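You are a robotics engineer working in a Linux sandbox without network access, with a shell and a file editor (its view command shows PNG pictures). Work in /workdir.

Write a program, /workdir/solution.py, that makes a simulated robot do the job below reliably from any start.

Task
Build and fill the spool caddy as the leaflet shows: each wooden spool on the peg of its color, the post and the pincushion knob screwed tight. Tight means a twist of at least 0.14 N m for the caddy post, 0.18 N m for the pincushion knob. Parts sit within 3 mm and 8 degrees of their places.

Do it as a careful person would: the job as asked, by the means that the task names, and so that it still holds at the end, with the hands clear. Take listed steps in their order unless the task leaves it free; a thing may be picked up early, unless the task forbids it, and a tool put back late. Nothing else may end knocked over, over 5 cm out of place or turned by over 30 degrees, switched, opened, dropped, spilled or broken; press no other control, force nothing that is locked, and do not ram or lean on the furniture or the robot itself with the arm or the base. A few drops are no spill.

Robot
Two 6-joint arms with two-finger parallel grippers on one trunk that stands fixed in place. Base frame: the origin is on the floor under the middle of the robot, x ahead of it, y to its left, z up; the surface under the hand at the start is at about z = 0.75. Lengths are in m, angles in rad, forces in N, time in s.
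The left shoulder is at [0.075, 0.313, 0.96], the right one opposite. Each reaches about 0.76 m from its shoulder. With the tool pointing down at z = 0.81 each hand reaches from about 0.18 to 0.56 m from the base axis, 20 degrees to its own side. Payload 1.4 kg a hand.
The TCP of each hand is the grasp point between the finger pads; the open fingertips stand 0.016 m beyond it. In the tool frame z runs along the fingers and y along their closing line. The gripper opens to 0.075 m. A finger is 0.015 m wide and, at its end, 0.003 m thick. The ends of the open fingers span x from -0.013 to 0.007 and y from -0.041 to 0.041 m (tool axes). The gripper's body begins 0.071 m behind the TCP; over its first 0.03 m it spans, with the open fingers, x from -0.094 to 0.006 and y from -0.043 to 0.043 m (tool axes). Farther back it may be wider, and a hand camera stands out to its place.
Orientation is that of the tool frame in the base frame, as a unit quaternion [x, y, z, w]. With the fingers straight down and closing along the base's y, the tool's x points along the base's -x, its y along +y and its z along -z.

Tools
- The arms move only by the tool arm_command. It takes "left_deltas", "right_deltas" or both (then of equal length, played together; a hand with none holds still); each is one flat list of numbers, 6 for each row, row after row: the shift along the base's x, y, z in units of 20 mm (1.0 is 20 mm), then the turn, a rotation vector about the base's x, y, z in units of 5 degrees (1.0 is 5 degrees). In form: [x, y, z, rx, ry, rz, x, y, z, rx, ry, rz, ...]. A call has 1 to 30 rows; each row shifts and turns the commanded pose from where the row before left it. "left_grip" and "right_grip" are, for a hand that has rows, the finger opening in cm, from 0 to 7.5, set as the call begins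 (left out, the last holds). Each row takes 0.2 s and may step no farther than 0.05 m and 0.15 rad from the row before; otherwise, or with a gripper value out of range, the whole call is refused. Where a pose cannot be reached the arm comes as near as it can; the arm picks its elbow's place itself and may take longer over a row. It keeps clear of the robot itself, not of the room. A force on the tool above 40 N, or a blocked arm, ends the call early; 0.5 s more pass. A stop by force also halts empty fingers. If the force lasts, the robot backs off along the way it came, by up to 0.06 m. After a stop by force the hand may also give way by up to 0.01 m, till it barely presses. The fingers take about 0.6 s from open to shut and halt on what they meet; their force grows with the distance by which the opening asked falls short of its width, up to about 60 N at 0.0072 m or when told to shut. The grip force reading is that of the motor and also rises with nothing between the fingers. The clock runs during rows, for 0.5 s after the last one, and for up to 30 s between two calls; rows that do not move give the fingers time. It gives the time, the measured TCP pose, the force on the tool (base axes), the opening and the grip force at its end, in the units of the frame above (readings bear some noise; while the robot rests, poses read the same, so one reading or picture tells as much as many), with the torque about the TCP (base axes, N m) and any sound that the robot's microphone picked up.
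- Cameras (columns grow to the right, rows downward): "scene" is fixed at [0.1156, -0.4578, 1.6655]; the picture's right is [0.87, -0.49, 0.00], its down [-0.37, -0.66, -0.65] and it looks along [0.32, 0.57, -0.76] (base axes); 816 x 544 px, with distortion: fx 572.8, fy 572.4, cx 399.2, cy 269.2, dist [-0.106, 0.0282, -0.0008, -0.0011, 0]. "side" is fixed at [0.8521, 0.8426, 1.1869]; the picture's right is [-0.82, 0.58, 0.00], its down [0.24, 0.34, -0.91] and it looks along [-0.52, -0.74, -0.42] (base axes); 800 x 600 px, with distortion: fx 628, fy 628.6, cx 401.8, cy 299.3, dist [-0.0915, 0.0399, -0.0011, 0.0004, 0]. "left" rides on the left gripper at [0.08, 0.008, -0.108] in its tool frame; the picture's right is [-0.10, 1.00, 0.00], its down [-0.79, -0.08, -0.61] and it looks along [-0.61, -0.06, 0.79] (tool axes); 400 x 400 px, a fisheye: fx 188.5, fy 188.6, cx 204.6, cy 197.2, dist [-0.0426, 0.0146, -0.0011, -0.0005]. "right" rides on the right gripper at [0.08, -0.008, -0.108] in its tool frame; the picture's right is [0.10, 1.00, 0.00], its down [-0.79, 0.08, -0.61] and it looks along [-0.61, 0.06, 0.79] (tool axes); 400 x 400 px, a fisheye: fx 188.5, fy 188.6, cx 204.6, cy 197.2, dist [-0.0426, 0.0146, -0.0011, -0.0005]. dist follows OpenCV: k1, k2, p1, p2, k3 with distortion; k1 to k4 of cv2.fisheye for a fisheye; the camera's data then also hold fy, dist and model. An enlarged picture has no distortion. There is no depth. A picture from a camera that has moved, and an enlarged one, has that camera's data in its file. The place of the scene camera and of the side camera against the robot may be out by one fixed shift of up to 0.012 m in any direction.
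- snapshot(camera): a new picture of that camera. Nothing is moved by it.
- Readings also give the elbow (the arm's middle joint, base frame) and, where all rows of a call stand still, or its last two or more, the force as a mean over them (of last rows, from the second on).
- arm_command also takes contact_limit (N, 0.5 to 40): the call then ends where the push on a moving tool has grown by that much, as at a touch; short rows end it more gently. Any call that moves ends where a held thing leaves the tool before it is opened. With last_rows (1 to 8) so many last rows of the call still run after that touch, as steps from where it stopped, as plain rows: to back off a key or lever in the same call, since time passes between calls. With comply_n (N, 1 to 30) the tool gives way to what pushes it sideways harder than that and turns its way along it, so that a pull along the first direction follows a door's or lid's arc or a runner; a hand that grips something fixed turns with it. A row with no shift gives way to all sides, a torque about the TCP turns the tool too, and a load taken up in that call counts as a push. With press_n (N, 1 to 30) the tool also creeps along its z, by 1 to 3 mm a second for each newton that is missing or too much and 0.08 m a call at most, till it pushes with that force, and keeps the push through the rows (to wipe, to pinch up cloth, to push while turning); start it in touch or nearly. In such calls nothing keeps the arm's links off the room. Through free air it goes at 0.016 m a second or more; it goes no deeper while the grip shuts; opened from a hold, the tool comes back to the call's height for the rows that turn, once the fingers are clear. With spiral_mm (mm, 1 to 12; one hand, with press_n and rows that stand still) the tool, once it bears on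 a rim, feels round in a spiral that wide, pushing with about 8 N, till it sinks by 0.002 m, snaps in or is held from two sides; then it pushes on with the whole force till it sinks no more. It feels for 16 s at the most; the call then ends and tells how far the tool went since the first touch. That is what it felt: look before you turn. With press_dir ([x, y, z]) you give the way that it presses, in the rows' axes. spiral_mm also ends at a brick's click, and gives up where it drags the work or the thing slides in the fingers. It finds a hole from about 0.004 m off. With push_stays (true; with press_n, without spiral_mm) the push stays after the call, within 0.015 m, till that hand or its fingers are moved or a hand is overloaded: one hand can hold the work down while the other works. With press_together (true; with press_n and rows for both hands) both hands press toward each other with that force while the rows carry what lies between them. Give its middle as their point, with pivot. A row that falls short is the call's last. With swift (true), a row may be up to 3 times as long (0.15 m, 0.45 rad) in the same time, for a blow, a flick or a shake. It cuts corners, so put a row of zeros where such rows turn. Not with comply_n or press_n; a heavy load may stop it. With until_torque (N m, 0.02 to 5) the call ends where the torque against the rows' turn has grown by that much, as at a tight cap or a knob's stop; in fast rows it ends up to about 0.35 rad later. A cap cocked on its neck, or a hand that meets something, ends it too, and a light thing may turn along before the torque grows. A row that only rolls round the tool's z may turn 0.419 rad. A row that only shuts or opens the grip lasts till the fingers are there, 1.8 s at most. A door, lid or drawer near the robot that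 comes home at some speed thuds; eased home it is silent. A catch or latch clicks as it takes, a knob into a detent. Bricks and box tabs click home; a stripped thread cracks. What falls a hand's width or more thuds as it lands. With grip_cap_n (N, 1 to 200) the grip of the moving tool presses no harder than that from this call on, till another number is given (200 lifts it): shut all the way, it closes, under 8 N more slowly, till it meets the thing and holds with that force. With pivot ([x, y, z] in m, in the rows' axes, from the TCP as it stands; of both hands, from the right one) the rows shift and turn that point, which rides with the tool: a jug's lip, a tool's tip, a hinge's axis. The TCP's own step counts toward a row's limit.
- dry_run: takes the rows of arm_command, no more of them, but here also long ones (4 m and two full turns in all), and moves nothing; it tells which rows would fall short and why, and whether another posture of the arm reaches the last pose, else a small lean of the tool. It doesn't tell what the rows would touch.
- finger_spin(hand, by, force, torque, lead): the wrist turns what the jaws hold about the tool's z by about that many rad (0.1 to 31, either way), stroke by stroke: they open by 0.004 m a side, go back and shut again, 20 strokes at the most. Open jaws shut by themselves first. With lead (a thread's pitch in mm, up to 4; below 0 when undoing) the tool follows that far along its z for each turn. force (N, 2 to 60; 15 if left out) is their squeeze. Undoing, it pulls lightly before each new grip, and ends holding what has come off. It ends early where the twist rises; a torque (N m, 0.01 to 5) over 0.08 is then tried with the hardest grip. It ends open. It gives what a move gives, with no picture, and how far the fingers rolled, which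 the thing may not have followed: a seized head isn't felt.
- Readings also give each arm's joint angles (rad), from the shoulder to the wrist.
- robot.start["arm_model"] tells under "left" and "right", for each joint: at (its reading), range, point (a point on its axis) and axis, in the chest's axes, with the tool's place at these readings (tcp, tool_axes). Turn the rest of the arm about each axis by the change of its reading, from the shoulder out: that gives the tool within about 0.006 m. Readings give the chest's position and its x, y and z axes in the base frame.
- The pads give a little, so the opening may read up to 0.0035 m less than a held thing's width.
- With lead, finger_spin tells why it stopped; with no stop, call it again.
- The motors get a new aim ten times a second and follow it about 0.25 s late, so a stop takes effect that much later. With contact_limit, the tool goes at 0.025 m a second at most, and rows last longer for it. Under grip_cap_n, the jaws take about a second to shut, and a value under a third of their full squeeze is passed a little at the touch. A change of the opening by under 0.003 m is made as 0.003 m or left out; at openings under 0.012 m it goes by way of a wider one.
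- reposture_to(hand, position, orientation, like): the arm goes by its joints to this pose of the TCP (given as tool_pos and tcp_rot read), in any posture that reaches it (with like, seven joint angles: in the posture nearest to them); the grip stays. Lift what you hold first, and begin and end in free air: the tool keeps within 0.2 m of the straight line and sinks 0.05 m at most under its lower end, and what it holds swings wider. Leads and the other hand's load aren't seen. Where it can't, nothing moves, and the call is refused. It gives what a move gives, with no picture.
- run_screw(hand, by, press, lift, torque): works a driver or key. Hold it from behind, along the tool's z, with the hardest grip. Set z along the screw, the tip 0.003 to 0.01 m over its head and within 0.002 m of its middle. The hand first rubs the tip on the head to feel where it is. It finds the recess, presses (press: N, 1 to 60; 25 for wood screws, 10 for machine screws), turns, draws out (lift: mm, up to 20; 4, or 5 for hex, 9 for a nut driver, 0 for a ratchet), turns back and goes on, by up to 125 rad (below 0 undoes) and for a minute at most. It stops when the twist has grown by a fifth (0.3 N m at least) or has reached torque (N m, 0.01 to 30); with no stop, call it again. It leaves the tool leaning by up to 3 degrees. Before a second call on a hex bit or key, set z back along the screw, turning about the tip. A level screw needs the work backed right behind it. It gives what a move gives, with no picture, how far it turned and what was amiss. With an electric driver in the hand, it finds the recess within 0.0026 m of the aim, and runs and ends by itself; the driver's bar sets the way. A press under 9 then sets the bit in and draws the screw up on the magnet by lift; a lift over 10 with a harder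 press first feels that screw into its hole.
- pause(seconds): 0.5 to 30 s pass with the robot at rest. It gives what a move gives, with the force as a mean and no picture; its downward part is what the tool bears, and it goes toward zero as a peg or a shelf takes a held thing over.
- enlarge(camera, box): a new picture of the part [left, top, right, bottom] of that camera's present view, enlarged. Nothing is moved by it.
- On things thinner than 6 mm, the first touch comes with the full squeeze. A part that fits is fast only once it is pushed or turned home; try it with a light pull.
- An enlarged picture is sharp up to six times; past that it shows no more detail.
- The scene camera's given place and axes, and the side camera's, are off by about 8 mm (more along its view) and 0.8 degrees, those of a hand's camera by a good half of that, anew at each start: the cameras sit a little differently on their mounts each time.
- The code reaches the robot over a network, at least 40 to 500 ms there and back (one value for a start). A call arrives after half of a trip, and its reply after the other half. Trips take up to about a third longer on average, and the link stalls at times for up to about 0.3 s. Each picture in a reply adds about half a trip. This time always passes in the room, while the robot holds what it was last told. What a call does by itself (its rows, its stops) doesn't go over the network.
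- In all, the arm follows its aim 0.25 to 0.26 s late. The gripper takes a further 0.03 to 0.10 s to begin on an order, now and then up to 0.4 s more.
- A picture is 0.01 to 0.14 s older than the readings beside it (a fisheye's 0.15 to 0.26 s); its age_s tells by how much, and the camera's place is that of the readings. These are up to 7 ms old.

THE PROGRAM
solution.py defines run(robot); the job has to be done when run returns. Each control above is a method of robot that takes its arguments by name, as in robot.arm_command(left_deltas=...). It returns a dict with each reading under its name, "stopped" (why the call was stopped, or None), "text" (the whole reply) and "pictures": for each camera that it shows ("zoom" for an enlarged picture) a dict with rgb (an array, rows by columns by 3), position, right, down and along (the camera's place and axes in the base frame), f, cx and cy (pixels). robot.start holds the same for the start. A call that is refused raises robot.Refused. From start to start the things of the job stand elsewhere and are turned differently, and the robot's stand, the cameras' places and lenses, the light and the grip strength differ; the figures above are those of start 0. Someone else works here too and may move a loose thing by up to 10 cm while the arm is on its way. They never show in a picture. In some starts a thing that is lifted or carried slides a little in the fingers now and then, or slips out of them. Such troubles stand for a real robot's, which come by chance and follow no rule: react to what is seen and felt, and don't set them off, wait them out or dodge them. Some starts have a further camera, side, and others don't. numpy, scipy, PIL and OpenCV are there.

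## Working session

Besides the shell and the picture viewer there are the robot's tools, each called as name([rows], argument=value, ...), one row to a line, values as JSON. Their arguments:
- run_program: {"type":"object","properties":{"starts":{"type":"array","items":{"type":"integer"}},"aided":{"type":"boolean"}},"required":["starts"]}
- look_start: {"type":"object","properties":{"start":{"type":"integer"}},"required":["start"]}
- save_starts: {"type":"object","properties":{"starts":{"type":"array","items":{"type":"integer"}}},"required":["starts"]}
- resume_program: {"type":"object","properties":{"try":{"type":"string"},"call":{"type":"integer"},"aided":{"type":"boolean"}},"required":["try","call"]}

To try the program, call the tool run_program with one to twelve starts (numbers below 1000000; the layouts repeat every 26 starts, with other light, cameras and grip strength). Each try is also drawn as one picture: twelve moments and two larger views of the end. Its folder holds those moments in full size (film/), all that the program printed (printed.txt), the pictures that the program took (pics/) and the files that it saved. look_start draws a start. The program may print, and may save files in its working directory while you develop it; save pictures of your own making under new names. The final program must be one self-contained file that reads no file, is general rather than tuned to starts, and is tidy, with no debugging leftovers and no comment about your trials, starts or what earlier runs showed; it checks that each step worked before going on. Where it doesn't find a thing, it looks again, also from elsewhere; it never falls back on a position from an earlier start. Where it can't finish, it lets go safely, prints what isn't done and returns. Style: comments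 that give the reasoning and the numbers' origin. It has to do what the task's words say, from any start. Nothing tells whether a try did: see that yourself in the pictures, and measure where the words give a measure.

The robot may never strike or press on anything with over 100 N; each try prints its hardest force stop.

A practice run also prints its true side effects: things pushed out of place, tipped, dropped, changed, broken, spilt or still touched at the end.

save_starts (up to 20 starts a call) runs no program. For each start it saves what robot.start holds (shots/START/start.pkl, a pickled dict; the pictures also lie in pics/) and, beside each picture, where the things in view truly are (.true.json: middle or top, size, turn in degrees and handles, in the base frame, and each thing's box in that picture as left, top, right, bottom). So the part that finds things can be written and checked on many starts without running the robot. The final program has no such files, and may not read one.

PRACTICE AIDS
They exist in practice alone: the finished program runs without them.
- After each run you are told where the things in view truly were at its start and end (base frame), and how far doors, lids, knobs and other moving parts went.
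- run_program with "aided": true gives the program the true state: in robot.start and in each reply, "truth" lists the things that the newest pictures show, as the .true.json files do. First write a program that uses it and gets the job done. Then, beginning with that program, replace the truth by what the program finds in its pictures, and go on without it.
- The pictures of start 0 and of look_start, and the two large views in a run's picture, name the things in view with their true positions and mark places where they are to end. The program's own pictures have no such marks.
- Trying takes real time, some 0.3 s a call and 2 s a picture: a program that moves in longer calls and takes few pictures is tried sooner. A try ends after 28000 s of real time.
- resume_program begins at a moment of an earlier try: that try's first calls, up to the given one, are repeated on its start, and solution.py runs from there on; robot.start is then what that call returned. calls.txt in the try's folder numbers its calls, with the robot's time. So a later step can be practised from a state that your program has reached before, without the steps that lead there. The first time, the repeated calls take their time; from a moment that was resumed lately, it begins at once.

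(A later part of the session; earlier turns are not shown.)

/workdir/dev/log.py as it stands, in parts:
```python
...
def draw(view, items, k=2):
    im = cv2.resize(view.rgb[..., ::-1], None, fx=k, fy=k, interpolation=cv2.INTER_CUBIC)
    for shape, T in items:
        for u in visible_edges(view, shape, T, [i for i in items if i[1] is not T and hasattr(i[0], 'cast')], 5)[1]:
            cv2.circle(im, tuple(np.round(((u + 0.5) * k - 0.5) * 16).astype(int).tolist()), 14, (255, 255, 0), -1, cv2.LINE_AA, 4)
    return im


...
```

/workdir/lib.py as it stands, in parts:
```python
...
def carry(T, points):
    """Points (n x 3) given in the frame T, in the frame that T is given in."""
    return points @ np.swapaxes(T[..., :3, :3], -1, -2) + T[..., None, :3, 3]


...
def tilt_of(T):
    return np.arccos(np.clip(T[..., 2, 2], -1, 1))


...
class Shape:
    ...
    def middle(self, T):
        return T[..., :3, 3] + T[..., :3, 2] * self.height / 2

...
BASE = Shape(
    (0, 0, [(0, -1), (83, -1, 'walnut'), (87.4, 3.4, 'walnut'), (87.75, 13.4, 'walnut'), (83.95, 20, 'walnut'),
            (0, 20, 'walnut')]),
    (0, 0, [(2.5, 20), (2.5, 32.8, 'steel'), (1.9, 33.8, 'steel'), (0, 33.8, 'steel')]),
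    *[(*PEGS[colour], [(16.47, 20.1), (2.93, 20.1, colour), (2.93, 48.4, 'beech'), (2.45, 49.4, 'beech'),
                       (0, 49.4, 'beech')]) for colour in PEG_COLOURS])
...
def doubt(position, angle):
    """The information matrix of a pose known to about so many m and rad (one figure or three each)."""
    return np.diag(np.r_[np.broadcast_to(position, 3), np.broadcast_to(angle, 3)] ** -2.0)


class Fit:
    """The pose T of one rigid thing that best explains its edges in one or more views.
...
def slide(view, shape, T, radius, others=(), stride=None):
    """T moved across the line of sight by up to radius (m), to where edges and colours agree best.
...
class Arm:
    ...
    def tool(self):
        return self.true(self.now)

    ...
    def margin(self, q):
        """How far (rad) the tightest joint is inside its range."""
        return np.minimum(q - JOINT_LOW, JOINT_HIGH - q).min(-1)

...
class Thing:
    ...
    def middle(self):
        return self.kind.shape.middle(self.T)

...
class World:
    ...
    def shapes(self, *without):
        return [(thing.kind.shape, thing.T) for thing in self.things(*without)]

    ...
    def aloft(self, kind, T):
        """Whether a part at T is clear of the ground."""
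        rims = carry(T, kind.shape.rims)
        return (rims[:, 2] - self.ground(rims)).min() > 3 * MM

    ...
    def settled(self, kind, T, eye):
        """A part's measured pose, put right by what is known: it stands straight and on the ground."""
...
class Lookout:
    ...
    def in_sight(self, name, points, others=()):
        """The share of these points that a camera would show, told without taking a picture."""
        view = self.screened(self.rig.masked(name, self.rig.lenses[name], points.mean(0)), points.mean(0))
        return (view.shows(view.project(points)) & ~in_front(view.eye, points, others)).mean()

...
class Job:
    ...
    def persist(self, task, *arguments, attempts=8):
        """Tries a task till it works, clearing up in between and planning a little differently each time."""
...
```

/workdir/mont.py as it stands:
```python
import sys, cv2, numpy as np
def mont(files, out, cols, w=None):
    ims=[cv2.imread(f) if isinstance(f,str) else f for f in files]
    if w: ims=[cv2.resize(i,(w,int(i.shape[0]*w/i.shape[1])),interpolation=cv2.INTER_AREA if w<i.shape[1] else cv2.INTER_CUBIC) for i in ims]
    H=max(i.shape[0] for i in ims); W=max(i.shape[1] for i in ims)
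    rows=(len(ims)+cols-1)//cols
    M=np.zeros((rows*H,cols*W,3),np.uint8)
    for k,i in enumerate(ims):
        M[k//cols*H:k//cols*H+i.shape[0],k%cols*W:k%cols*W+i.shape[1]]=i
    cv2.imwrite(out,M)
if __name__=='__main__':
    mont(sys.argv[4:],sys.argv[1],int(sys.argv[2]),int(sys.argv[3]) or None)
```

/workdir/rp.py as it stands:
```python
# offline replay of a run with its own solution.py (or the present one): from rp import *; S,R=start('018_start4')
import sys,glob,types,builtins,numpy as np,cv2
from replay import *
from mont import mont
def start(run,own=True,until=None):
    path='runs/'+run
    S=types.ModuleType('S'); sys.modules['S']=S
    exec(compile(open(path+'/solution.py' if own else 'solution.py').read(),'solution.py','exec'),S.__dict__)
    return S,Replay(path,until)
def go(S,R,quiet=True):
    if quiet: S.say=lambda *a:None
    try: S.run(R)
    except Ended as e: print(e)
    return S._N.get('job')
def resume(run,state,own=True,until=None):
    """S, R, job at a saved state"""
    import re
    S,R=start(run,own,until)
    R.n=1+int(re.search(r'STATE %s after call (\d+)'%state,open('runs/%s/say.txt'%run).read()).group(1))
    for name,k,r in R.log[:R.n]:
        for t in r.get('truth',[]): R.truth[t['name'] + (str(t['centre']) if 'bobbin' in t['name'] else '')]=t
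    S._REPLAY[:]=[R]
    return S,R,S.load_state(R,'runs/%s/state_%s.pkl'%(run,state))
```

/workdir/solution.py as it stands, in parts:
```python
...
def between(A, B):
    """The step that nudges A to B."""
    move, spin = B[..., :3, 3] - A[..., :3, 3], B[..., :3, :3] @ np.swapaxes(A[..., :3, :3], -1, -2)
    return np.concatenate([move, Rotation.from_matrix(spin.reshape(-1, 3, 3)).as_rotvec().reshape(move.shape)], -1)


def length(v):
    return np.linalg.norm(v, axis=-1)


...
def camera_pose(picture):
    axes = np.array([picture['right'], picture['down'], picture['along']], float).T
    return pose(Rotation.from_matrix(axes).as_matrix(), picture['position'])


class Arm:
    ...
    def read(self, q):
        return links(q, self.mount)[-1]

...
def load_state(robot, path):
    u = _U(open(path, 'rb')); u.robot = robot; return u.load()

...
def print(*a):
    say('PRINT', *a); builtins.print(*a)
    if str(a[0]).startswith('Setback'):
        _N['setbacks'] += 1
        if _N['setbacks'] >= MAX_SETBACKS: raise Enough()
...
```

View /workdir/v/pics.png

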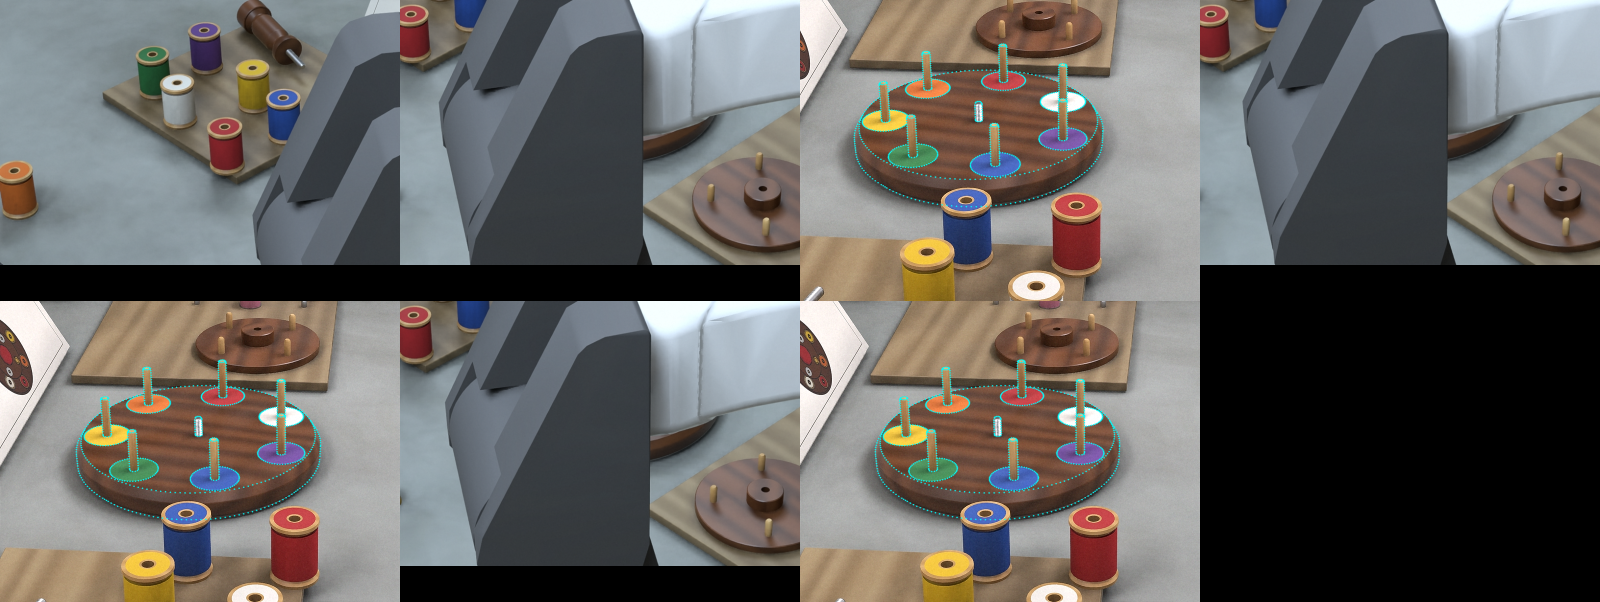

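```bash
cd /workdir && export OMP_NUM_THREADS=1 && cat > t87.py <<'EOF'
import glob,sys,types,numpy as np,pickle
np.set_printoptions(precision=2,suppress=True,linewidth=200)
class Dummy: pass
cache={}
for d in sorted(glob.glob('runs/03*_start*')):
    try:
        src=open(d+'/solution.py').read()
        if src not in cache:
            S=types.ModuleType('S'); exec(compile(src,'s','exec'),S.__dict__); cache[src]=S
        S=cache[src]; sys.modules['S']=S
        job=S.load_state(Dummy(),d+'/state_survey.pkl')
    except Exception as e: continue
    out=[]
    for name,T in job.rig.fixed.items():
        e=S.between(S.camera_pose(job.rig.lenses[name]),T)*S._U6
        out.append('%s %s %s'%(name,np.array(job.rig.lenses[name]['position']),'ADRIFT' if abs(e[3])+abs(e[4])<1e-6 else 'ok %.0f %.1f'%(S.length(e[:3]),S.length(e[3:]))))
    print(d[5:],job.world.base.T[:2,3],' | '.join(out))
print(job.rig.arms[1].home)
EOF
python3 t87.py
```

```text
Traceback (most recent call last):
  File "/workdir/t87.py", line 18, in <module>
    print(job.rig.arms[1].home)
          ^^^
NameError: name 'job' is not defined
```

```bash
cd /workdir && export OMP_NUM_THREADS=1 && sed -i "s/S=types.ModuleType('S'); exec/S=types.ModuleType('S'); sys.modules['S']=S; exec/; s/except Exception as e: continue/except Exception as e: print(d,repr(e)[:60]); continue/" t87.py && python3 t87.py
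```

```text
030_start0 [0.52 0.09] scene [ 0.12 -0.46  1.67] ok 11 0.5 | side [0.85 0.84 1.19] ok 17 0.4
030_start10 [0.55 0.11] scene [ 0.72 -0.54  1.64] ok 21 0.8 | side [-0.06  1.14  1.31] ok 6 0.7
030_start15 [0.52 0.11] scene [0.24 0.76 1.54] ok 13 0.5
030_start38 [0.52 0.3 ] scene [ 0.39 -0.53  1.57] ok 19 0.7 | side [ 0.94 -0.95  1.26] ok 20 0.8
030_start53 [0.52 0.14] scene [ 0.99 -0.08  1.67] ok 24 0.4
030_start54 [0.54 0.1 ] scene [ 0.17 -0.48  1.73] ok 23 0.4
030_start56 [0.52 0.02] scene [ 0.21 -0.58  1.62] ok 8 0.5 | side [ 0.47 -0.92  1.12] ok 7 0.4
030_start58 [0.52 0.09] scene [ 0.19 -0.45  1.7 ] ok 4 1.1
030_start59 [0.52 0.18] scene [ 1.06 -0.86  1.6 ] ok 15 0.4
030_start61 [0.54 0.13] scene [ 0.07 -0.67  1.92] ok 19 0.5 | side [-0.04  1.23  1.12] ok 7 0.3
030_start63 [0.53 0.04] scene [1.04 0.32 1.47] ok 13 0.9 | side [ 0.22 -0.88  1.09] ok 8 0.8
030_start65 [0.54 0.19] scene [ 0.5  -0.69  1.54] ok 5 1.3
runs/031_start10 FileNotFoundError(2, 'No such file or directory')
runs/032_start10 FileNotFoundError(2, 'No such file or directory')
033_start10 [0.55 0.11] scene [ 0.72 -0.54  1.64] ok 21 0.8 | side [-0.06  1.14  1.31] ok 6 0.7
033_start28 [0.54 0.1 ] scene [ 1.05 -0.37  1.53] ok 16 0.6
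033_start29 [0.54 0.09] scene [ 0.06 -0.43  1.71] ok 20 0.7
033_start31 [0.55 0.07] scene [ 0.21 -0.52  1.69] ok 4 0.4
033_start34 [0.55 0.14] scene [0.97 0.45 1.62] ok 18 0.9 | side [-1.06  1.51  1.7 ] ok 8 0.4
033_start35 [0.54 0.13] scene [0.19 0.59 1.65] ok 12 0.9
033_start40 [ 0.54 -0.03] scene [ 0.88 -0.66  1.47] ok 14 0.6 | side [-0.07 -1.5   1.53] ok 9 0.8
033_start41 [0.52 0.11] scene [0.17 0.55 1.7 ] ok 6 0.6
033_start64 [0.52 0.3 ] scene [ 0.72 -0.79  1.72] ok 28 1.1 | side [ 0.48 -0.74  1.17] ok 12 0.8
033_start84 [0.52 0.09] scene [ 0.86 -0.71  1.44] ok 3 1.0 | side [0.2  0.93 1.16] ok 15 0.3
033_start85 [0.52 0.18] scene [ 1.01 -0.46  1.51] ok 22 1.9
033_start91 [0.54 0.19] scene [1.15 0.22 1.49] ok 17 0.9 | side [-0.05  0.84  1.22] ok 9 0.9
034_start111 [0.52 0.18] scene [ 0.19 -0.48  1.66] ok 14 2.2 | side [-0.2   1.19  1.12] ok 9 1.1
034_start116 [0.52 0.3 ] scene [ 0.76 -0.75  1.76] ok 16 0.9 | side [ 1.   -1.3   1.49] ok 25 0.5
034_start16 [0.53 0.14] scene [ 1.04 -0.41  1.5 ] ok 8 0.7 | side [0.01 1.25 1.24] ok 12 1.0
034_start17 [0.53 0.07] scene [ 1.01 -0.48  1.43] ok 5 0.8 | side [0.   0.79 1.11] ok 11 0.5
034_start18 [0.55 0.18] scene [1.06 0.41 1.51] ok 11 1.1 | side [-0.59  1.83  1.8 ] ok 10 0.5
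034_start19 [0.51 0.14] scene [0.18 0.55 1.71] ok 18 0.4 | side [0.15 0.95 1.12] ok 8 0.3
034_start20 [0.52 0.09] scene [ 0.1  -0.44  1.67] ok 20 1.4 | side [0.13 0.88 1.08] ok 17 0.2
034_start21 [ 0.53 -0.11] scene [ 0.84 -0.48  1.68] ok 16 1.2 | side [-0.1  -0.82  1.08] ok 19 0.8
034_start22 [0.52 0.06] scene [ 0.54 -0.67  1.57] ok 23 0.1 | side [-0.3  -0.88  1.45] ok 7 0.6
034_start23 [ 0.53 -0.01] scene [0.09 0.46 1.66] ok 9 0.5 | side [-0.08 -0.74  1.14] ok 7 0.6
034_start24 [0.54 0.03] scene [ 0.46 -0.57  1.6 ] ok 13 1.4 | side [-0.04 -0.72  1.08] ok 9 0.8
034_start25 [0.5 0.1] scene [1.16 0.09 1.55] ok 10 0.8 | side [-0.1   1.5   1.62] ok 17 0.6
036_start132 [0.54 0.1 ] scene [ 0.59 -0.61  1.64] ok 17 0.6 | side [0.26 0.96 1.11] ok 10 0.3
036_start133 [0.54 0.09] scene [0.97 0.23 1.66] ok 13 0.3 | side [ 0.25 -0.75  1.15] ok 20 0.4
036_start137 [0.52 0.18] scene [-0.33 -0.67  1.67] ADRIFT | side [0.4  0.99 1.2 ] ok 7 0.9
036_start142 [0.52 0.3 ] scene [ 0.67 -0.88  1.63] ok 25 0.5 | side [-0.36  0.63  1.21] ok 15 0.8
036_start146 [0.53 0.14] scene [ 0.5  -0.58  1.64] ok 24 0.8 | side [-0.44  1.87  1.81] ok 18 0.7
036_start148 [0.55 0.18] scene [ 1.01 -0.12  1.65] ok 12 0.2 | side [0.03 0.91 1.12] ok 16 0.5
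036_start150 [0.52 0.09] scene [ 0.06 -0.36  1.68] ok 19 0.8 | side [ 0.92 -0.73  1.21] ok 9 0.6
036_start151 [ 0.53 -0.11] scene [ 0.14 -0.82  1.39] ok 11 0.8 | side [-0.37 -1.46  1.44] ok 19 0.6
036_start152 [0.52 0.06] scene [ 0.91 -0.47  1.59] ok 15 0.4 | side [-0.39  0.87  1.35] ok 13 0.4
036_start153 [ 0.53 -0.02] scene [ 0.88 -0.49  1.59] ok 9 0.6 | side [-0.34 -0.94  1.3 ] ok 10 0.5
036_start154 [0.54 0.03] scene [-0.01 -0.64  1.9 ] ok 12 0.5 | side [-0.05 -0.68  1.22] ok 10 0.8
036_start155 [0.5 0.1] scene [ 0.16 -0.45  1.69] ok 16 0.7 | side [ 1.07 -0.57  1.3 ] ok 30 0.4
[-0.59 -0.25  0.24  1.32  0.42 -0.99]
```

```bash
cd /workdir && export OMP_NUM_THREADS=1 && cat > t88.py <<'EOF'
from rp import *
S,R,job=resume('036_start137','survey')
L=job.lookout; arm=job.rig.arms[1]; pts=S.carry(job.world.base.T,S.BASE.rims)
for name in job.rig.lenses: job.rig.lenses[name]['rgb']=R.start['pictures'][name]['rgb']
for d in [(0,0,0),(0,.6,-.6),(0,.8,-.8),(-.3,.6,-.6),(-.3,.8,-.8),(0,-.6,.3),(-.5,0,0)]:
    arm.q=arm.home+np.r_[d,0,0,0]; print(d,arm.tool[:3,3].round(2),round(L.in_sight('scene',pts),2),arm.margin(arm.q).round(2))
EOF
python3 t88.py; ./sy 036 142 0 2000 170 | grep -B7 -A7 "Setback" | grep -v stroke
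```

```text
(0, 0, 0) [ 0.27 -0.4   1.04] 0.13 0.15
(0, 0.6, -0.6) [ 0.4  -0.49  1.03] 1.0 0.15
(0, 0.8, -0.8) [ 0.44 -0.51  1.01] 1.0 0.15
(-0.3, 0.6, -0.6) [ 0.33 -0.58  1.03] 1.0 0.15
(-0.3, 0.8, -0.8) [ 0.36 -0.62  1.  ] 1.0 0.15
(0, -0.6, 0.3) [ 0.19 -0.35  1.04] 0.0 0.15
(-0.5, 0, 0) [ 0.19 -0.49  1.04] 0.14 0.15
[228 406] inspect [0.06 0.04 0.26] lean [0. -0.06 0.] ++++ sup
[228 406] plan green [234 467 779] t0 left cost 0.47 seat pitch 40 open 44 q [0.45 0.09 1.08 0.21 0.62 -1.21]
[237 416] hover [0. 0. 0.] [234 467 779] t0 ok sunk 0.0
[238 424] down err [-0.04 -0.71 -0.62] F [-1.4 1.1 3.9]
[239 426] PRINT Setback: the fingers missed the green spool.
[267 434] search None True green [227 483 770] t0; yellow [364 462 779] t0; orange [356 303 770] t0; red [427 578 770] t0; white [323 419 779] t0; purple [300 500 779] t0
[267 434] plan green [227 483 770] t0 left cost 0.72 seat pitch 30 open 44 q [0.65 0.12 1.03 0.19 0.42 -1.01]
[274 456] hover [0.96 2. 0.] [228 485 770] t0 ok sunk -0.7
[275 460] down err [-0.23 -0.12 -0.32] F [-1.6 0.8 3.6]
[278 464] held [-0.56 -0.01 -1.27] swing 0.1 open 27.9/20.2 sup 0.87
[280 471] held [0.05 -0.06 0.16] swing 0.1 open 27.9/20.2 sup 0.80
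[284 471] gauge [-1.47 0.28 43.72] lean [-0.29 0.11 0.] ++++ sup 0.76
--
[726 1239] gauge [-6. -0.21 27.79] lean [-0.1 -0.4 0.] ++ sup 0.69
[729 1245] aim 123:3.5@3 123:1.4@4 16:0.4@4 b [0.2 -0.28] s [4.08 1.67]
[731 1245] gauge [-0.78 0.96 17.8] lean [-0.08 -0.03 0.] ++ sup 0.71
[733 1248] aim 16:1.2@4 6:0.3@4 b [0.2 -0.28] s [4.08 1.67]
[734 1250] enter OK 2:0.7@-4
[740 1254] inspect [-0.19 -0.25 -0.12] lean [-0.06 -0.3 0.] +++ sup
[740 1254] plan bobbin [712 -9 760] t90 NONE
[740 1254] PRINT Setback: no hand can get at the bobbin.
[744 1261] tier yaw rel -0.6 [] abs 67.0
[746 1261] plan bobbin [712 -9 760] t90 right cost 11.95 stage [0.27 0.28] t90 pitch 58 open 30 q [0.43 1.42 -0.94 0.1 -0.07 0.05]
[751 1310] hover [1.3 -0.53 -0.02] [714 -10 760] t90 ok sunk 1.2
[752 1314] down err [0.96 1.56 0.98] F [-2.9 -0.4 4.5]
[755 1318] held [-0.14 -0.09 1.14] swing 1.3 open 10.9/2.6 sup 0.90
[758 1326] held [0.01 -0.01 0.07] swing 0.2 open 10.9/2.6 sup 0.88
[759 1329] down err [0.27 1.01 1.61] F [-0.9 -1.1 2.5]
[761 1332] plan bobbin [280 280 760] t90 left cost 7.39 stage [0.4 0.4] t0 pitch -35 open 44 q [0.21 0.84 0.28 1.03 -0.33 -0.4]
[766 1370] hover [2.15 1.74 0.01] [282 282 760] t90 ok sunk -0.6
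[767 1373] down err [-0.45 -0.8 1.44] F [-1.6 -0.4 4.3]
[770 1376] held [-0.37 2.84 -0.93] swing 30.0 open 22.1/11.6 sup 0.78
[770 1376] PRINT Setback: the bobbin sits badly in the hand.
[774 1381] held [-0.04 -0.01 0.11] swing 0.1 open 22.1/11.6 sup 0.78
[777 1398] down err [-0.35 -0.52 1.49] F [-0.4 0.3 3.6]
[783 1408] tier yaw rel -0.5 [] abs 67.0
[785 1408] plan bobbin [440 160 760] t90 left cost 3.17 spin 45 pitch -40 open 35 q [-0.73 0.78 0.43 0.27 0.62 1.77]
[789 1431] down err [0.26 -0.38 1.16] F [0.5 1.1 3.]
[795 1444] plan bobbin [440 160 760] t90 left cost 3.43 spin 45 pitch -40 open 35 q [-0.73 0.78 0.43 0.27 0.62 1.77]
```

```bash
cd /workdir && export OMP_NUM_THREADS=1 && grep "overview\|search" runs/036_start142/say.txt | head -4 | cut -c1-420; cat > t89.py <<'EOF'
from rp import *
run,state,word,until=sys.argv[1],sys.argv[2],sys.argv[3],int(sys.argv[4])
S,R,job=resume(run,state,until=until); job.surveyed=True
np.set_printoptions(precision=3,suppress=True,linewidth=200)
L=S.Lookout; oc=L.confirm; ims=[]; dbg=[False]
def conf(s,part,names):
    dbg[0]=word in part.kind.name
    if dbg[0]: print('confirm',R.n,part.middle,[(n,round(s.in_sight(n,S.carry(part.T,part.kind.shape.rims),s.world.shapes(part)),2)) for n in names])
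    r=oc(s,part,names)
    if dbg[0]: print('  ->',r,R.n,part.middle)
    dbg[0]=False; return r
L.confirm=conf
orf=S.refit; seen=set()
def rf(view,kind,T,radius,others=(),shade=0.0):
    r=orf(view,kind,T,radius,others,shade)
    if dbg[0] and (r or R.n not in seen):
        seen.add(R.n)
        T2,_=S.slide(view,kind.shape,T,radius,others); fit=S.Fit([(view,kind.shape)],T2,S.doubt(0.006,0.1),others)
        st=job.world.settled(kind,fit.T,view.eye)
        print('    refit',R.n,bool(r),'sup %.2f seen %.0f weakest %.2f'%(fit.support,fit.seen,fit.weakest),kind.shape.middle(fit.T),'settled',kind.shape.middle(st),'tilt %.1f'%(S.tilt_of(fit.T)/S.DEG),'aloft',job.world.aloft(kind,st))
        ims.append(S.draw(view,[(kind.shape,fit.T)],1))
    return r
S.refit=rf
S.say=lambda *a:None
try:
    for part in job.world.parts:
        if not part.done: job.persist(job.install,part)
except Ended as e: print(e)
mont(ims[:8],'v/pics.png',4,400)
EOF
python3 t89.py 036_start142 0 green 240
```

```text
[15 7] overview base [511.67 303.31] -44.80 true [None, None] leaflet [608.99 401.65] 45.25 boards [[355.0, 465.0, 45, 0.095], [689.0, 148.0, 45, 0.105], [1073.0, -78.0, 45, 0.095]] true []
[69 104] overview base [521.03 300.2 ] -44.42 true [None, None] leaflet [617.49 399.46] 45.62 boards [[364.0, 461.0, 46, 0.095], [699.0, 147.0, 46, 0.105], [1085.0, -87.0, 45, 0.105]] true []
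[116 104] search None False cpu 12.11 post [492 489 764] t91; green [234 467 779] t0; yellow [364 461 779] t0; orange [355 303 770] t0; red [427 576 770] t0; white [322 418 779] t0; purple [299 498 779] t0; blue [437 411 779] t0; tier [641 145 769] t0; knob [447 119 772] t0; bobbin [698 250 765] t0; bobbin [698  91 765] t0; bobbin [709 -15 761] t87; thimble [538 123 760] t0
[267 434] search None True cpu 2.94 green [227 483 770] t0; yellow [364 462 779] t0; orange [356 303 770] t0; red [427 578 770] t0; white [323 419 779] t0; purple [300 500 779] t0; blue [438 412 779] t0; tier [641 145 769] t0; knob [447 119 772] t0; bobbin [698 250 765] t0; bobbin [698  91 765] t0; bobbin [709 -15 761] t87; thimble [538 123 760] t0
confirm 230 [0.234 0.467 0.779] [('left', np.float64(1.0)), ('scene', np.float64(0.64)), ('right', np.float64(0.0)), ('side', np.float64(1.0))]
    refit 231 False sup 0.37 seen 228 weakest 0.35 [0.234 0.47  0.777] settled [0.234 0.469 0.779] tilt 2.0 aloft False
    refit 232 True sup 0.72 seen 78 weakest 0.58 [0.233 0.471 0.777] settled [0.234 0.467 0.779] tilt 0.9 aloft False
  -> True 232 [0.234 0.467 0.779]
Setback: the fingers missed the green spool.
end of log at 240
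```

View /workdir/v/pics.png

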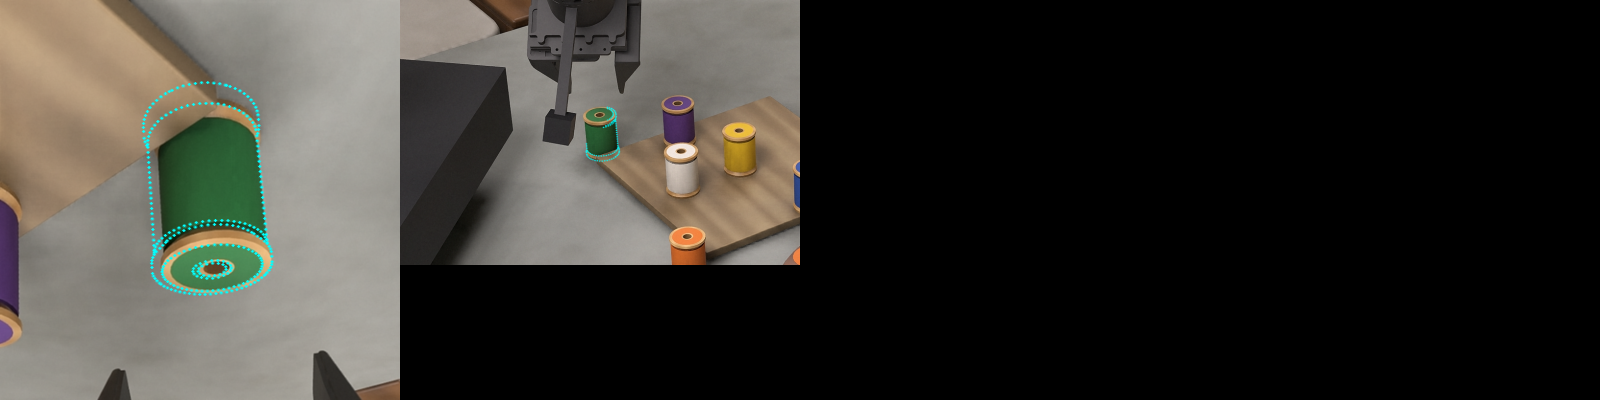

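```bash
cd /workdir && ./sy 036 133 0 2000 190 | grep -B34 -A22 "Setback" | grep -v stroke; echo; ./sy 036 148 0 2000 170 | grep -B12 -A8 "Setback" | grep -v stroke
```

```text
[259 469] inspect [-0.05 -0. 0.24] lean [-0.02 0.03 0.] ++++ sup
[259 469] plan green [439 452 765] t90 left cost 1.50 seat pitch -40 open 53 q [0.73 1.16 -0.41 1.13 -0.61 -1.05]
[266 483] hover [-1.97 -1.41 0.43] [437 451 765] t88 ok sunk 0.0
[267 488] down err [-2.37 0.01 -0.44] F [-4.3 -2.4 3.7]
[270 491] held [8.13 0.34 2.16] swing 1.1 open 27.8/20.2 sup 0.66
[273 503] held [0.15 0.04 -0.21] swing 0.3 open 27.7/20.2 sup 0.52
[276 503] gauge [-7.17 0.71 43.68] lean [0.42 4.76 0.] +++ sup 0.60
[280 510] gauge [-0.93 -0.18 38.13] lean [0.31 1.23 0.] +++ sup 0.61
[284 518] aim 23:2.0@4 23:1.7@3 3:1.7@8 3:0.2@6 b [2.31 -3.05] s [1.37 2.09]
[287 518] gauge [1.94 -0.75 33.49] lean [-0.25 1.62 0.] +++ sup 0.64
[288 522] aim 6:0.4@5 b [2.31 -3.05] s [1.37 2.09]
[293 533] enter BLOCKED 2:1.2@1 W:1.5@0 W:2.0@-0
[297 536] gauge [3.06 -1.15 37.55] lean [-0.19 -0.36 0.] +++ sup 0.67
[299 540] aim 26:0.7@5 3:0.3@4 b [2.32 -2.71] s [1.37 2.29]
[304 552] enter BLOCKED 2:0.4@1 W:0.4@1 W:0.3@0
[308 554] gauge [1.92 0.8 36.62] lean [0.48 -0.07 0.] +++ sup 0.64
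[309 558] aim 236:0.2@4 b [2.1 -2.08] s [1.24 1.92]
[314 569] enter BLOCKED 2:0.3@2 W:0.4@1 W:0.8@1
[318 572] gauge [-1.07 -0.18 35.72] lean [-0.45 0.49 0.] +++ sup 0.62
[322 580] aim 23:1.6@6 3:0.9@5 3:0.9@5 3:0.3@3 b [1.97 0.51] s [1.16 1.48]
[325 580] gauge [0.96 -0.58 31.37] lean [0.06 0.66 0.] +++ sup 0.68
[327 585] aim 236:1.4@1 3:0.5@3 b [1.18 -0.45] s [1.63 0.91]
[332 596] enter BLOCKED 2:1.3@0 W:1.3@-1 W:1.5@-0
[336 599] gauge [2.94 -1.15 37.51] lean [-1.14 -0.11 0.] +++ sup 0.65
[337 602] aim 26:0.5@4 b [0.6 -0.45] s [1.29 0.91]
[342 614] enter BLOCKED 2:1.0@1 W:1.2@1 W:1.5@1
[343 616] PRINT Setback: the green spool does not go onto its peg.
[347 619] held [-0.39 0.75 0.68] swing 1.3 open 27.7/20.2 sup 0.42
[349 630] down err [1.82 -1.97 2.82] F [1.6 0.5 6.4]
[367 640] plan green [360 80 770] t0 left cost 0.16 seat pitch 40 open 44 q [-0.65 0.34 0.88 -0.39 0.08 -0.16]
[373 660] hover [3.59 -2.9 0.] [364 77 770] t0 ok sunk -1.2
[374 665] down err [0.48 -1.2 0.52] F [1.8 1.1 4.1]
[377 669] held [-1.58 -0.19 -0.48] swing 1.9 open 27.9/20.2 sup 0.48
[379 675] held [-0.03 -0.02 0.13] swing 0.2 open 27.9/20.2 sup 0.49
[382 675] gauge [0.26 -0.82 41.83] lean [0.15 2.46 0.] +++ sup 0.64
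[386 681] gauge [1.77 2.1 37.41] lean [0.31 0.58 0.] +++ sup 0.61
[388 687] aim 236:0.7@5 6:0.5@5 b [0.64 -0.22] s [1.31 0.78]
[391 693] enter OK 2:0.7@-2 W:4.4@-13
[398 698] inspect [0.03 -0.39 -0.35] lean [-0.01 0.02 0.] ++++ sup
[398 698] plan yellow [522 331 779] t0 left cost 0.37 seat pitch 40 open 44 q [-0.07 0.66 0.23 0.18 0.54 -0.86]
[403 711] hover [0.25 -0.77 0.] [523 331 779] t0 ok sunk -1.1
[404 715] down err [0.39 -0.06 0.45] F [-0.2 0.7 3.7]
[407 719] held [0.05 0.01 -0.64] swing 1.8 open 28.0/20.2 sup 0.36
[409 726] held [0.63 0.1 -0.56] swing 0.9 open 28.0/20.2 sup 0.46
[412 726] gauge [-1.73 0.36 40.83] lean [0.61 1.74 0.] +++ sup 0.49
[417 734] gauge [-0.78 0.21 35.36] lean [0.09 0.57 0.] ++++ sup 0.49
[418 739] aim 23:0.3@6 b [1.72 -0.43] s [1.95 0.9]
[421 745] enter OK 2:0.7@-3 W:1.0@-6
[428 751] inspect [-0.07 0.35 -0.28] lean [0.01 -0.02 0.] ++++ sup

[121 104] search None False post [662 411 764] t91; green [449 476 779] t0; yellow [532 418 779] t0; orange [350 278 770] t0; red [536 330 779] t0; white [472 418 779] t0
[121 104] plan post [662 411 764] t91 left cost 8.30 stage [0.28 0.17] t90 pitch 52 open 75 q [0.38 1.27 -0.78 0.54 -0.79 0.85]
[128 185] hover [-0.95 1.48 0.1] [661 412 764] t91 ok sunk 1.1
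[129 189] down err [0.99 0.19 3.42] F [-0.2 0.1 2.8]
[132 194] PRINT Setback: the left arm was stopped: stopped in row 7 (left hand): the held thing left the tool; the commanded pose is now the measured one.
[261 202] search None True post [696 450 764] t91; green [449 476 779] t0; yellow [532 418 779] t0; orange [350 278 770] t0; red [536 330 779] t0; white [472 418 779] t0;
[261 202] plan post [696 450 764] t91 left cost 5.82 stage [0.28 0.25] t90 pitch 52 open 66 q [0.39 1.32 -0.86 0.41 -0.66 0.61]
[268 350] hover [0.39 -0.04 0.02] [697 449 764] t91 ok sunk 0.9
[269 354] down err [-0.59 0.44 -1.05] F [-1.9 0.3 2.5]
[272 358] held [2.18 -0.19 -1.15] swing 0.2 open 22.7/15.0 sup 0.91
[275 367] held [0.07 0.04 0.03] swing 0.5 open 22.7/15.0 sup 0.89
[276 370] down err [0.57 -0.28 0.83] F [0.2 2.5 4.3]
[278 373] plan post [280 200 765] t90 left cost 1.83 seat pitch -40 open 53 q [-0.86 0.77 0.47 0.84 0.48 0.63]
--
[890 1482] aim 236:0.2@3 b [-1.32 0.32] s [5.36 3.35]
[895 1493] enter BLOCKED 2:0.6@1 W:0.8@-0 W:2.0@-0
[897 1495] gauge [-13.4 -2.93 22.66] lean [0.1 4.23 0.] + sup 0.70
[899 1498] gauge [-4.59 0.16 22.19] lean [0.21 1.35 0.] + sup 0.71
[906 1509] aim 235:4.5@2 23:4.7@2 236:4.8@2 236:4.7@2 236:4.5@2 23:4.4@2 23:4.6@2 b [1.18 4.57] s [5.93 0.84]
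[907 1509] gauge [-3.82 1.34 15.] lean [1.45 5.39 0.] + sup 0.58
[909 1512] gauge [-4.95 -0.82 22.23] lean [0.29 2.39 0.] + sup 0.58
[916 1522] aim 235:3.4@1 235:3.4@1 235:3.3@1 235:3.7@3 235:3.6@2 235:3.3@2 235:2.8@2 b [3.09 -0.56] s [5.37 3.87]
[917 1522] gauge [-6.65 -3.86 15.25] lean [0.27 4.19 0.] + sup 0.54
[924 1535] aim 235:8.3@3 235:8.0@4 235:8.4@-1 235:8.3@-1 235:8.6@-3 235:8.8@-1 235:8.6@-2 b [1.5 2.09] s [4.05 2.3]
[926 1535] gauge [-7.22 -3.54 14.07] lean [11.47 -3.25 0.] ++ sup 0.58
[929 1540] gauge [14.34 9.27 38.92] lean [2.26 -4.12 0.] ++ sup 0.76
[930 1544] PRINT Setback: the bobbin cannot be lined up with its peg.
[934 1547] held [0.17 -0.04 -0.72] swing 0.9 open 19.4/11.6 sup 0.69
[937 1562] down err [1.2 -0.18 1.54] F [0.1 1.7 3.7]
[944 1575] tier yaw rel -0.6 [] abs -156.4
[946 1575] plan bobbin [400 240 756] t0 right cost 2.37 seat pitch 52 open 35 q [0.99 1.1 -0.34 -0.08 0.05 -0.07]
[950 1597] hover [1.64 1.53 0.] [402 242 756] t0 ok sunk 0.4
[951 1600] down err [1.41 0.15 2.73] F [0.2 1.5 3.8]
[954 1603] held [1.16 -0.03 -0.99] swing 0.4 open 19.4/11.6 sup 0.74
[956 1608] held [0.45 -0.08 -0.72] swing 0.0 open 19.4/11.6 sup 0.86
```

```bash
cd /workdir && for n in 146 153 155 142 154 150; do echo "== $n"; ./sy 036 $n 0 3000 170 | awk '/plan thimble/{f=1} f' | grep -v "down err\|hover" | tail -22 | cut -c1-150; done
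```

```text
== 146
[746 1376] plan thimble [400 -244 760] t0 right cost 0.77 spin 90 pitch 40 open 33 q [0.17 0.34 1.02 -0.46 -0.03 0.03]
[756 1409] stroke 94 0.00 caddy 90.0 off [-1.1 1.24] drift [0.8 1.73] []
[757 1415] plan thimble [400 -244 760] t0 right cost 0.76 seat pitch 40 open 33 q [0.17 0.34 1.02 -0.46 -0.03 0.03]
[765 1434] held [0.1 0.1 -0.73] swing 0.3 open 15.4/7.2 sup 0.94
[767 1440] held [0.15 -0.1 -0.02] swing 0.5 open 15.4/7.2 sup 0.90
[768 1440] gauge [-3.96 1.2 27.09] lean [-0.41 0.3 0.] + sup 0.95
[770 1443] aim 236:1.4@3 36:0.2@5 b [1.68 -0.52] s [0.99 0.31]
[771 1443] gauge [1. -0.03 19.93] lean [-0.23 0.41 0.] + sup 0.94
[775 1449] aim 23:0.9@21 23:0.7@21 2:0.7@16 2:0.6@16 b [1.91 -2.1] s [2.74 1.24]
[778 1452] gauge [0.1 -0.33 0.57] lean [0.41 -1.08 0.] + sup 0.42
[783 1456] inspect [1.85 -0.43 -0.03] lean [-0.07 -0.02 0.] +++ sup
[793 1487] stroke 110 2.00 caddy 108.3 off [-1.09 1.67] drift [-0.82 0.43] []
[798 1504] stroke 110 0.00 caddy 108.7 off [-2.78 2.19] drift [1.36 2.39] []
[804 1521] stroke 110 0.00 caddy 108.5 off [-1.71 0.21] drift [0.46 0.05] []
[809 1534] stroke 52 0.00 caddy 49.5 off [-0.69 0.46] drift [1.02 2.9] []
[814 1545] tier yaw rel -0.2 [] abs -92.5
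[825 1545] PRINT The caddy is built and filled.
[825 1545] real time 2849.66
== 153
[748 1399] plan thimble [434 -260 769] t0 right cost 1.12 spin 90 pitch 40 open 33 q [0.12 0.38 0.87 -0.38 -0.05 0.1]
[757 1427] stroke 94 0.00 caddy 92.3 off [-3.98 0.81] drift [-1.78 1.68] []
[758 1433] plan thimble [434 -260 769] t0 right cost 1.10 seat pitch 40 open 33 q [0.12 0.38 0.87 -0.38 -0.05 0.1]
[765 1452] held [0.34 0.06 -1.24] swing 0.5 open 15.4/7.2 sup 0.79
[767 1457] held [0.05 -0.15 -0.03] swing 0.5 open 15.3/7.2 sup 0.82
[769 1457] gauge [-3.82 2.86 25.35] lean [0.12 -1.1 0.] ++ sup 0.86
[773 1464] aim 235:2.4@5 35:1.9@6 236:1.2@2 3:0.7@5 b [-0.35 0.22] s [1.85 -3.47]
[775 1464] gauge [0.35 -1.33 19.1] lean [0.37 -1.17 0.] ++ sup 0.97
[780 1472] aim 23:0.8@18 236:1.1@18 3:1.1@17 6:0.9@17 56:0.6@18 b [-1.41 2.56] s [1.95 -2.92]
[784 1476] gauge [3.57 1.26 -0.75] lean [1.8 -0.06 0.] ++ sup 0.70
[788 1483] aim 2:2.9@-1 2:2.9@-1 235:0.5@19 236:1.4@18 6:1.9@18 56:0.6@18 b [-1.39 2.26] s [1.97 -2.75]
[791 1485] gauge [-1.57 -0.56 0.32] lean [1.74 -0.11 0.] ++ sup 0.74
[796 1489] inspect [-2. -0.61 -0.17] lean [-0. 0.02 0.] +++ sup
[806 1519] stroke 42 2.00 caddy 38.1 off [1.05 2.42] drift [5.44 9.2] []
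[811 1530] tier yaw rel 0.3 [] abs -90.0
[822 1530] PRINT The caddy is built and filled.
[822 1530] real time 2792.60
== 155
[741 1499] plan thimble [633 -317 760] t0 right cost 2.24 seat pitch 50 open 33 q [-0.04 0.91 0.04 -0.27 0.04 -0.06]
[748 1515] held [-0.01 0.46 -1.25] swing 2.7 open 14.9/7.2 sup 0.69
[750 1522] held [0.97 -0.1 -1.26] swing 2.0 open 14.9/7.2 sup 0.60
[751 1522] gauge [-6.47 0.79 26.39] lean [0.18 2.69 0.] + sup 0.85
[757 1535] aim 123:2.9@3 236:2.5@4 236:2.7@3 23:3.0@2 23:2.5@5 23:0.0@3 b [6.63 -4.47] s [3.92 2.79]
[758 1535] gauge [0.32 0.7 16.47] lean [-1.94 2.55 0.] + sup 0.90
[763 1544] aim 36:3.5@24 3:0.7@17 36:4.1@26 3:1.2@21 3:0.4@18 b [6.63 1.92] s [3.92 0.32]
[765 1546] gauge [-0.44 -0.01 0.36] lean [-2.79 3.02 0.] + sup 0.63
[769 1551] inspect [0.57 -0.18 -0.07] lean [0. -0.03 0.] ++ sup
[780 1587] stroke 110 2.00 caddy 108.5 off [-2.66 -1.66] drift [0.32 -1.86] []
[786 1606] stroke 110 0.00 caddy 109.5 off [-2.5 -0.46] drift [-1.48 -0.7] []
[791 1621] stroke 73 0.00 caddy 69.6 off [-2.21 0.95] drift [0.84 1.63] []
[796 1633] tier yaw rel -0.7 [] abs -91.5
[807 1633] PRINT The caddy is built and filled.
[807 1633] real time 2816.24
== 142
[833 1513] plan thimble [539 121 760] t0 left cost 1.13 spin 45 pitch 40 open 33 q [-0.35 0.75 0.23 -0.09 -0.06 0.01]
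[842 1536] stroke 49 0.00 caddy 45.4 off [-0.52 1.03] drift [0.25 4.26] []
[843 1541] plan thimble [539 121 760] t0 left cost 1.13 seat pitch 40 open 33 q [-0.35 0.75 0.23 -0.09 -0.06 0.01]
[850 1558] held [-0.72 -0.18 0.05] swing 1.3 open 16.3/7.2 sup 0.91
[852 1564] held [0.37 -0.01 -0.49] swing 0.3 open 16.3/7.2 sup 0.91
[855 1564] gauge [-5.52 -0.12 26.8] lean [0.14 -0.74 0.] +++ sup 0.96
[857 1568] aim 235:1.1@5 6:0.5@5 b [0.53 1.02] s [4.27 1.89]
[859 1568] gauge [-0.28 -0.98 18.01] lean [1.22 -1.55 0.] ++ sup 0.93
[860 1570] aim 23:0.0@17 b [0.33 0.18] s [4.16 2.39]
[864 1572] gauge [-0.85 0.98 0.47] lean [3.4 -0.02 0.] +++ sup 0.70
[870 1577] inspect [-0.63 -0.26 -0.13] lean [0.01 0.04 0.] ++++ sup
[879 1599] stroke 110 2.00 caddy 107.3 off [-1.02 -0.85] drift [-0.03 -0.22] []
[884 1616] stroke 110 0.00 caddy 108.3 off [-1.16 0.37] drift [-0.3 0.63] []
[889 1632] stroke 110 0.00 caddy 107.9 off [-0.55 0.9] drift [1.84 2.83] []
[894 1642] stroke 14 0.00 caddy 13.0 off [-0.5 0.78] drift [-1.7 5.32] []
[899 1651] tier yaw rel -0.5 [] abs -48.9
[910 1651] PRINT The caddy is built and filled.
[910 1651] real time 3024.27
== 154
[812 1745] plan thimble [410 -200 760] t0 right cost 1.03 spin 90 pitch 40 open 33 q [0.27 0.38 0.94 -0.43 0.05 -0.05]
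[822 1784] stroke 94 0.00 caddy 92.3 off [1.51 -0.31] drift [7.51 0.52] []
[823 1789] plan thimble [410 -200 760] t0 right cost 1.01 seat pitch 40 open 33 q [0.27 0.38 0.94 -0.43 0.05 -0.05]
[831 1813] held [0.41 0.21 -0.36] swing 1.6 open 16.8/7.2 sup 0.99
[833 1818] held [0.42 -0. -0.65] swing 0.2 open 16.8/7.2 sup 0.88
[835 1818] gauge [-4.01 -2.15 29.47] lean [0.1 -1.12 0.] ++ sup 0.89
[837 1824] aim 235:0.7@4 6:0.1@4 b [-0.02 0.77] s [1.98 0.95]
[839 1824] gauge [0.58 -1.08 18.14] lean [1.44 -1.52 0.] ++ sup 0.87
[842 1831] aim 23:0.6@19 36:1.0@16 3:0.4@17 b [-0.19 0.62] s [1.88 -0.74]
[846 1835] gauge [-0.4 -0.09 1.46] lean [2.89 -0.89 0.] ++ sup 0.69
[851 1840] inspect [-0.73 0.47 0.01] lean [0.04 -0.01 0.] +++ sup
[861 1870] stroke 28 2.00 caddy 24.8 off [-1.34 3.49] drift [0.33 10.27] []
[866 1882] tier yaw rel 0.7 [] abs -81.4
[875 1882] PRINT The caddy is built and filled.
[875 1882] real time 3073.08
== 150
[718 1487] plan thimble [521 -318 760] t0 right cost 0.96 seat pitch 40 open 33 q [-0.05 0.63 0.47 -0.23 0.04 -0.02]
[725 1504] held [0.54 0.07 -1.26] swing 0.2 open 15.6/7.2 sup 0.98
[727 1511] held [0.08 -0.17 -0.15] swing 0.6 open 15.6/7.2 sup 0.74
[728 1511] gauge [-5.25 1.05 27.99] lean [0.01 -0.85 0.] + sup 0.73
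[735 1523] aim 123:1.2@7 36:0.9@6 3:2.6@-0 3:2.5@-0 3:1.5@2 3:0.9@6 2:1.0@3 b [0.97 1.03] s [0.57 -4.]
[737 1523] gauge [2.09 0.7 16.45] lean [-0.64 -0.87 0.] ++ sup 0.72
[739 1527] aim 236:0.8@15 23:0.6@16 b [-0.61 0.21] s [1.51 -4.]
[742 1531] gauge [-0.65 0.46 1.34] lean [-0.43 1.09 0.] + sup 0.69
[746 1534] inspect [-0.11 0.72 -0.02] lean [0.04 -0.01 0.] ++ sup
[756 1567] stroke 110 2.00 caddy 107.7 off [-1.03 0.12] drift [1.48 -1.73] []
[761 1585] stroke 110 0.00 caddy 109.1 off [-0.2 -1.65] drift [3.53 -2.54] []
[766 1602] stroke 105 0.00 caddy 104.4 off [-0.75 0.18] drift [2.93 -1.05] []
[771 1614] tier yaw rel 1.1 [] abs -93.9
[782 1614] PRINT The caddy is built and filled.
[782 1614] real time 2705.71
```

```bash
cd /workdir && export OMP_NUM_THREADS=1 && (python3 t81.py $(ls runs | grep "^030_") > a1.txt 2>&1 &) ; python3 t81.py $(ls runs | grep "^033_") > a2.txt 2>&1; sleep 20; cat a1.txt a2.txt | grep cams | cut -c1-170
```

```text
030_start0   cams 3 true(11)   0.1  -0.0 | foot   0.3  -0.0  -0.1 | mid   0.1  -0.1  -0.1 | con   0.2  -0.1  -0.0 sup 0.75 0.69 tilt 1.0
030_start15  cams 3 true(3)   0.0  -0.1 | foot   0.1  -0.3  -0.1 | mid   0.3  -0.2  -0.1 | con   0.3  -0.2  -0.1 sup 0.49 0.48 tilt 1.4
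030_start38  cams 4 true(2)   1.4   0.7 | foot   0.6   0.3  -0.1 | mid   0.6   0.2  -0.1 | con   0.6   0.2  -0.0 sup 0.57 0.54 tilt 0.9
030_start54  cams 1 true(3)   1.2   0.9 | foot  -0.1   0.0   0.7 | mid  -0.1   0.0   0.7 | con   0.9  -0.0   0.1 sup 0.52 0.44 tilt 0.4
030_start56  cams 2 true(3)   1.0  -0.4 | foot   0.0  -0.7   0.5 | mid  -0.0  -0.6   0.5 | con   0.3  -0.6   0.3 sup 0.74 0.66 tilt 0.6
030_start58  cams 2 true(10)   1.6   0.1 | foot   2.1   0.6  -0.3 | mid   2.1   0.4  -0.3 | con   1.8   0.5  -0.1 sup 0.46 0.43 tilt 0.6
030_start59  cams 2 true(9)  -0.4   1.1 | foot  -0.3   0.7  -0.0 | mid  -0.3   0.7  -0.0 | con  -0.3   0.7  -0.0 sup 0.72 0.75 tilt 0.1
030_start61  cams 2 true(3)   1.5  -1.4 | foot  -1.7  -0.6   1.2 | mid  -1.4  -0.7   1.2 | con   1.8  -0.5   0.2 sup 0.47 0.44 tilt 2.1
030_start63  cams 4 true(3)   0.8  -1.3 | foot   0.2   0.6  -0.1 | mid   0.6  -0.0  -0.1 | con   0.7  -0.3  -0.2 sup 0.42 0.47 tilt 4.0
030_start65  cams 3 true(2)   1.0   1.7 | foot   0.9   1.5  -0.1 | mid   0.9   1.6  -0.1 | con   0.9   1.6  -0.0 sup 0.64 0.63 tilt 1.0
033_start10  cams 3 true(11)  -0.4  -0.6 | foot  -0.4   0.6  -0.0 | mid  -0.5   0.6  -0.0 | con  -0.4   0.6  -0.0 sup 0.57 0.59 tilt 0.5
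033_start28  cams 2 true(3)   0.1  -0.5 | foot  -1.7  -0.5   1.1 | mid  -1.6  -0.6   1.1 | con   0.3  -0.7  -0.0 sup 0.34 0.56 tilt 0.9
033_start29  cams 1 true(4)   1.5  -1.0 | foot  -0.2   0.5   0.6 | mid   0.2  -0.5   0.6 | con   1.3  -0.9   0.0 sup 0.38 0.45 tilt 5.9
033_start31  cams 1 true(4)   0.4  -1.5 | foot  -0.6  -1.1   0.2 | mid  -0.6  -1.1   0.2 | con  -0.0  -1.2   0.1 sup 0.55 0.56 tilt 0.3
033_start34  cams 3 true(3)  -1.3  -0.4 | foot  -0.7   0.3   0.1 | mid  -0.8   0.3   0.1 | con  -0.8   0.3   0.1 sup 0.59 0.60 tilt 0.6
033_start35  cams 2 true(3)   0.8  -0.1 | foot  -1.3   0.6   1.0 | mid  -1.1   0.5   1.0 | con   0.9   0.4   0.0 sup 0.50 0.47 tilt 1.1
033_start40  cams 3 true(3)   0.2   0.1 | foot  -0.0   0.6   0.3 | mid   0.2   0.4   0.2 | con   0.3   0.4   0.2 sup 0.61 0.58 tilt 1.5
033_start41  cams 3 true(2)   2.6  -0.6 | foot   2.6  -0.3  -0.0 | mid   2.5  -0.3  -0.0 | con   2.4  -0.3  -0.0 sup 0.55 0.56 tilt 0.7
033_start64  cams 4 true(2)  -1.0   3.9 | foot  -1.6   3.9   2.0 | mid  -2.1   3.9   2.0 | con  -1.4   3.9   0.0 sup 0.40 0.53 tilt 2.7
033_start84  cams 3 true(8)  -0.8   0.1 | foot  -0.6   0.3  -0.3 | mid  -0.6   0.3  -0.3 | con  -0.6   0.3  -0.3 sup 0.78 0.77 tilt 0.3
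033_start85  cams 2 true(7)   0.3  -0.5 | foot   0.3  -0.4  -0.1 | mid   0.3  -0.5  -0.1 | con   0.3  -0.5  -0.0 sup 0.67 0.66 tilt 0.1
033_start91  cams 4 true(6)   0.5   0.1 | foot   0.6   0.2  -0.0 | mid   0.6   0.1  -0.0 | con   0.6   0.1  -0.0 sup 0.58 0.58 tilt 0.2
```

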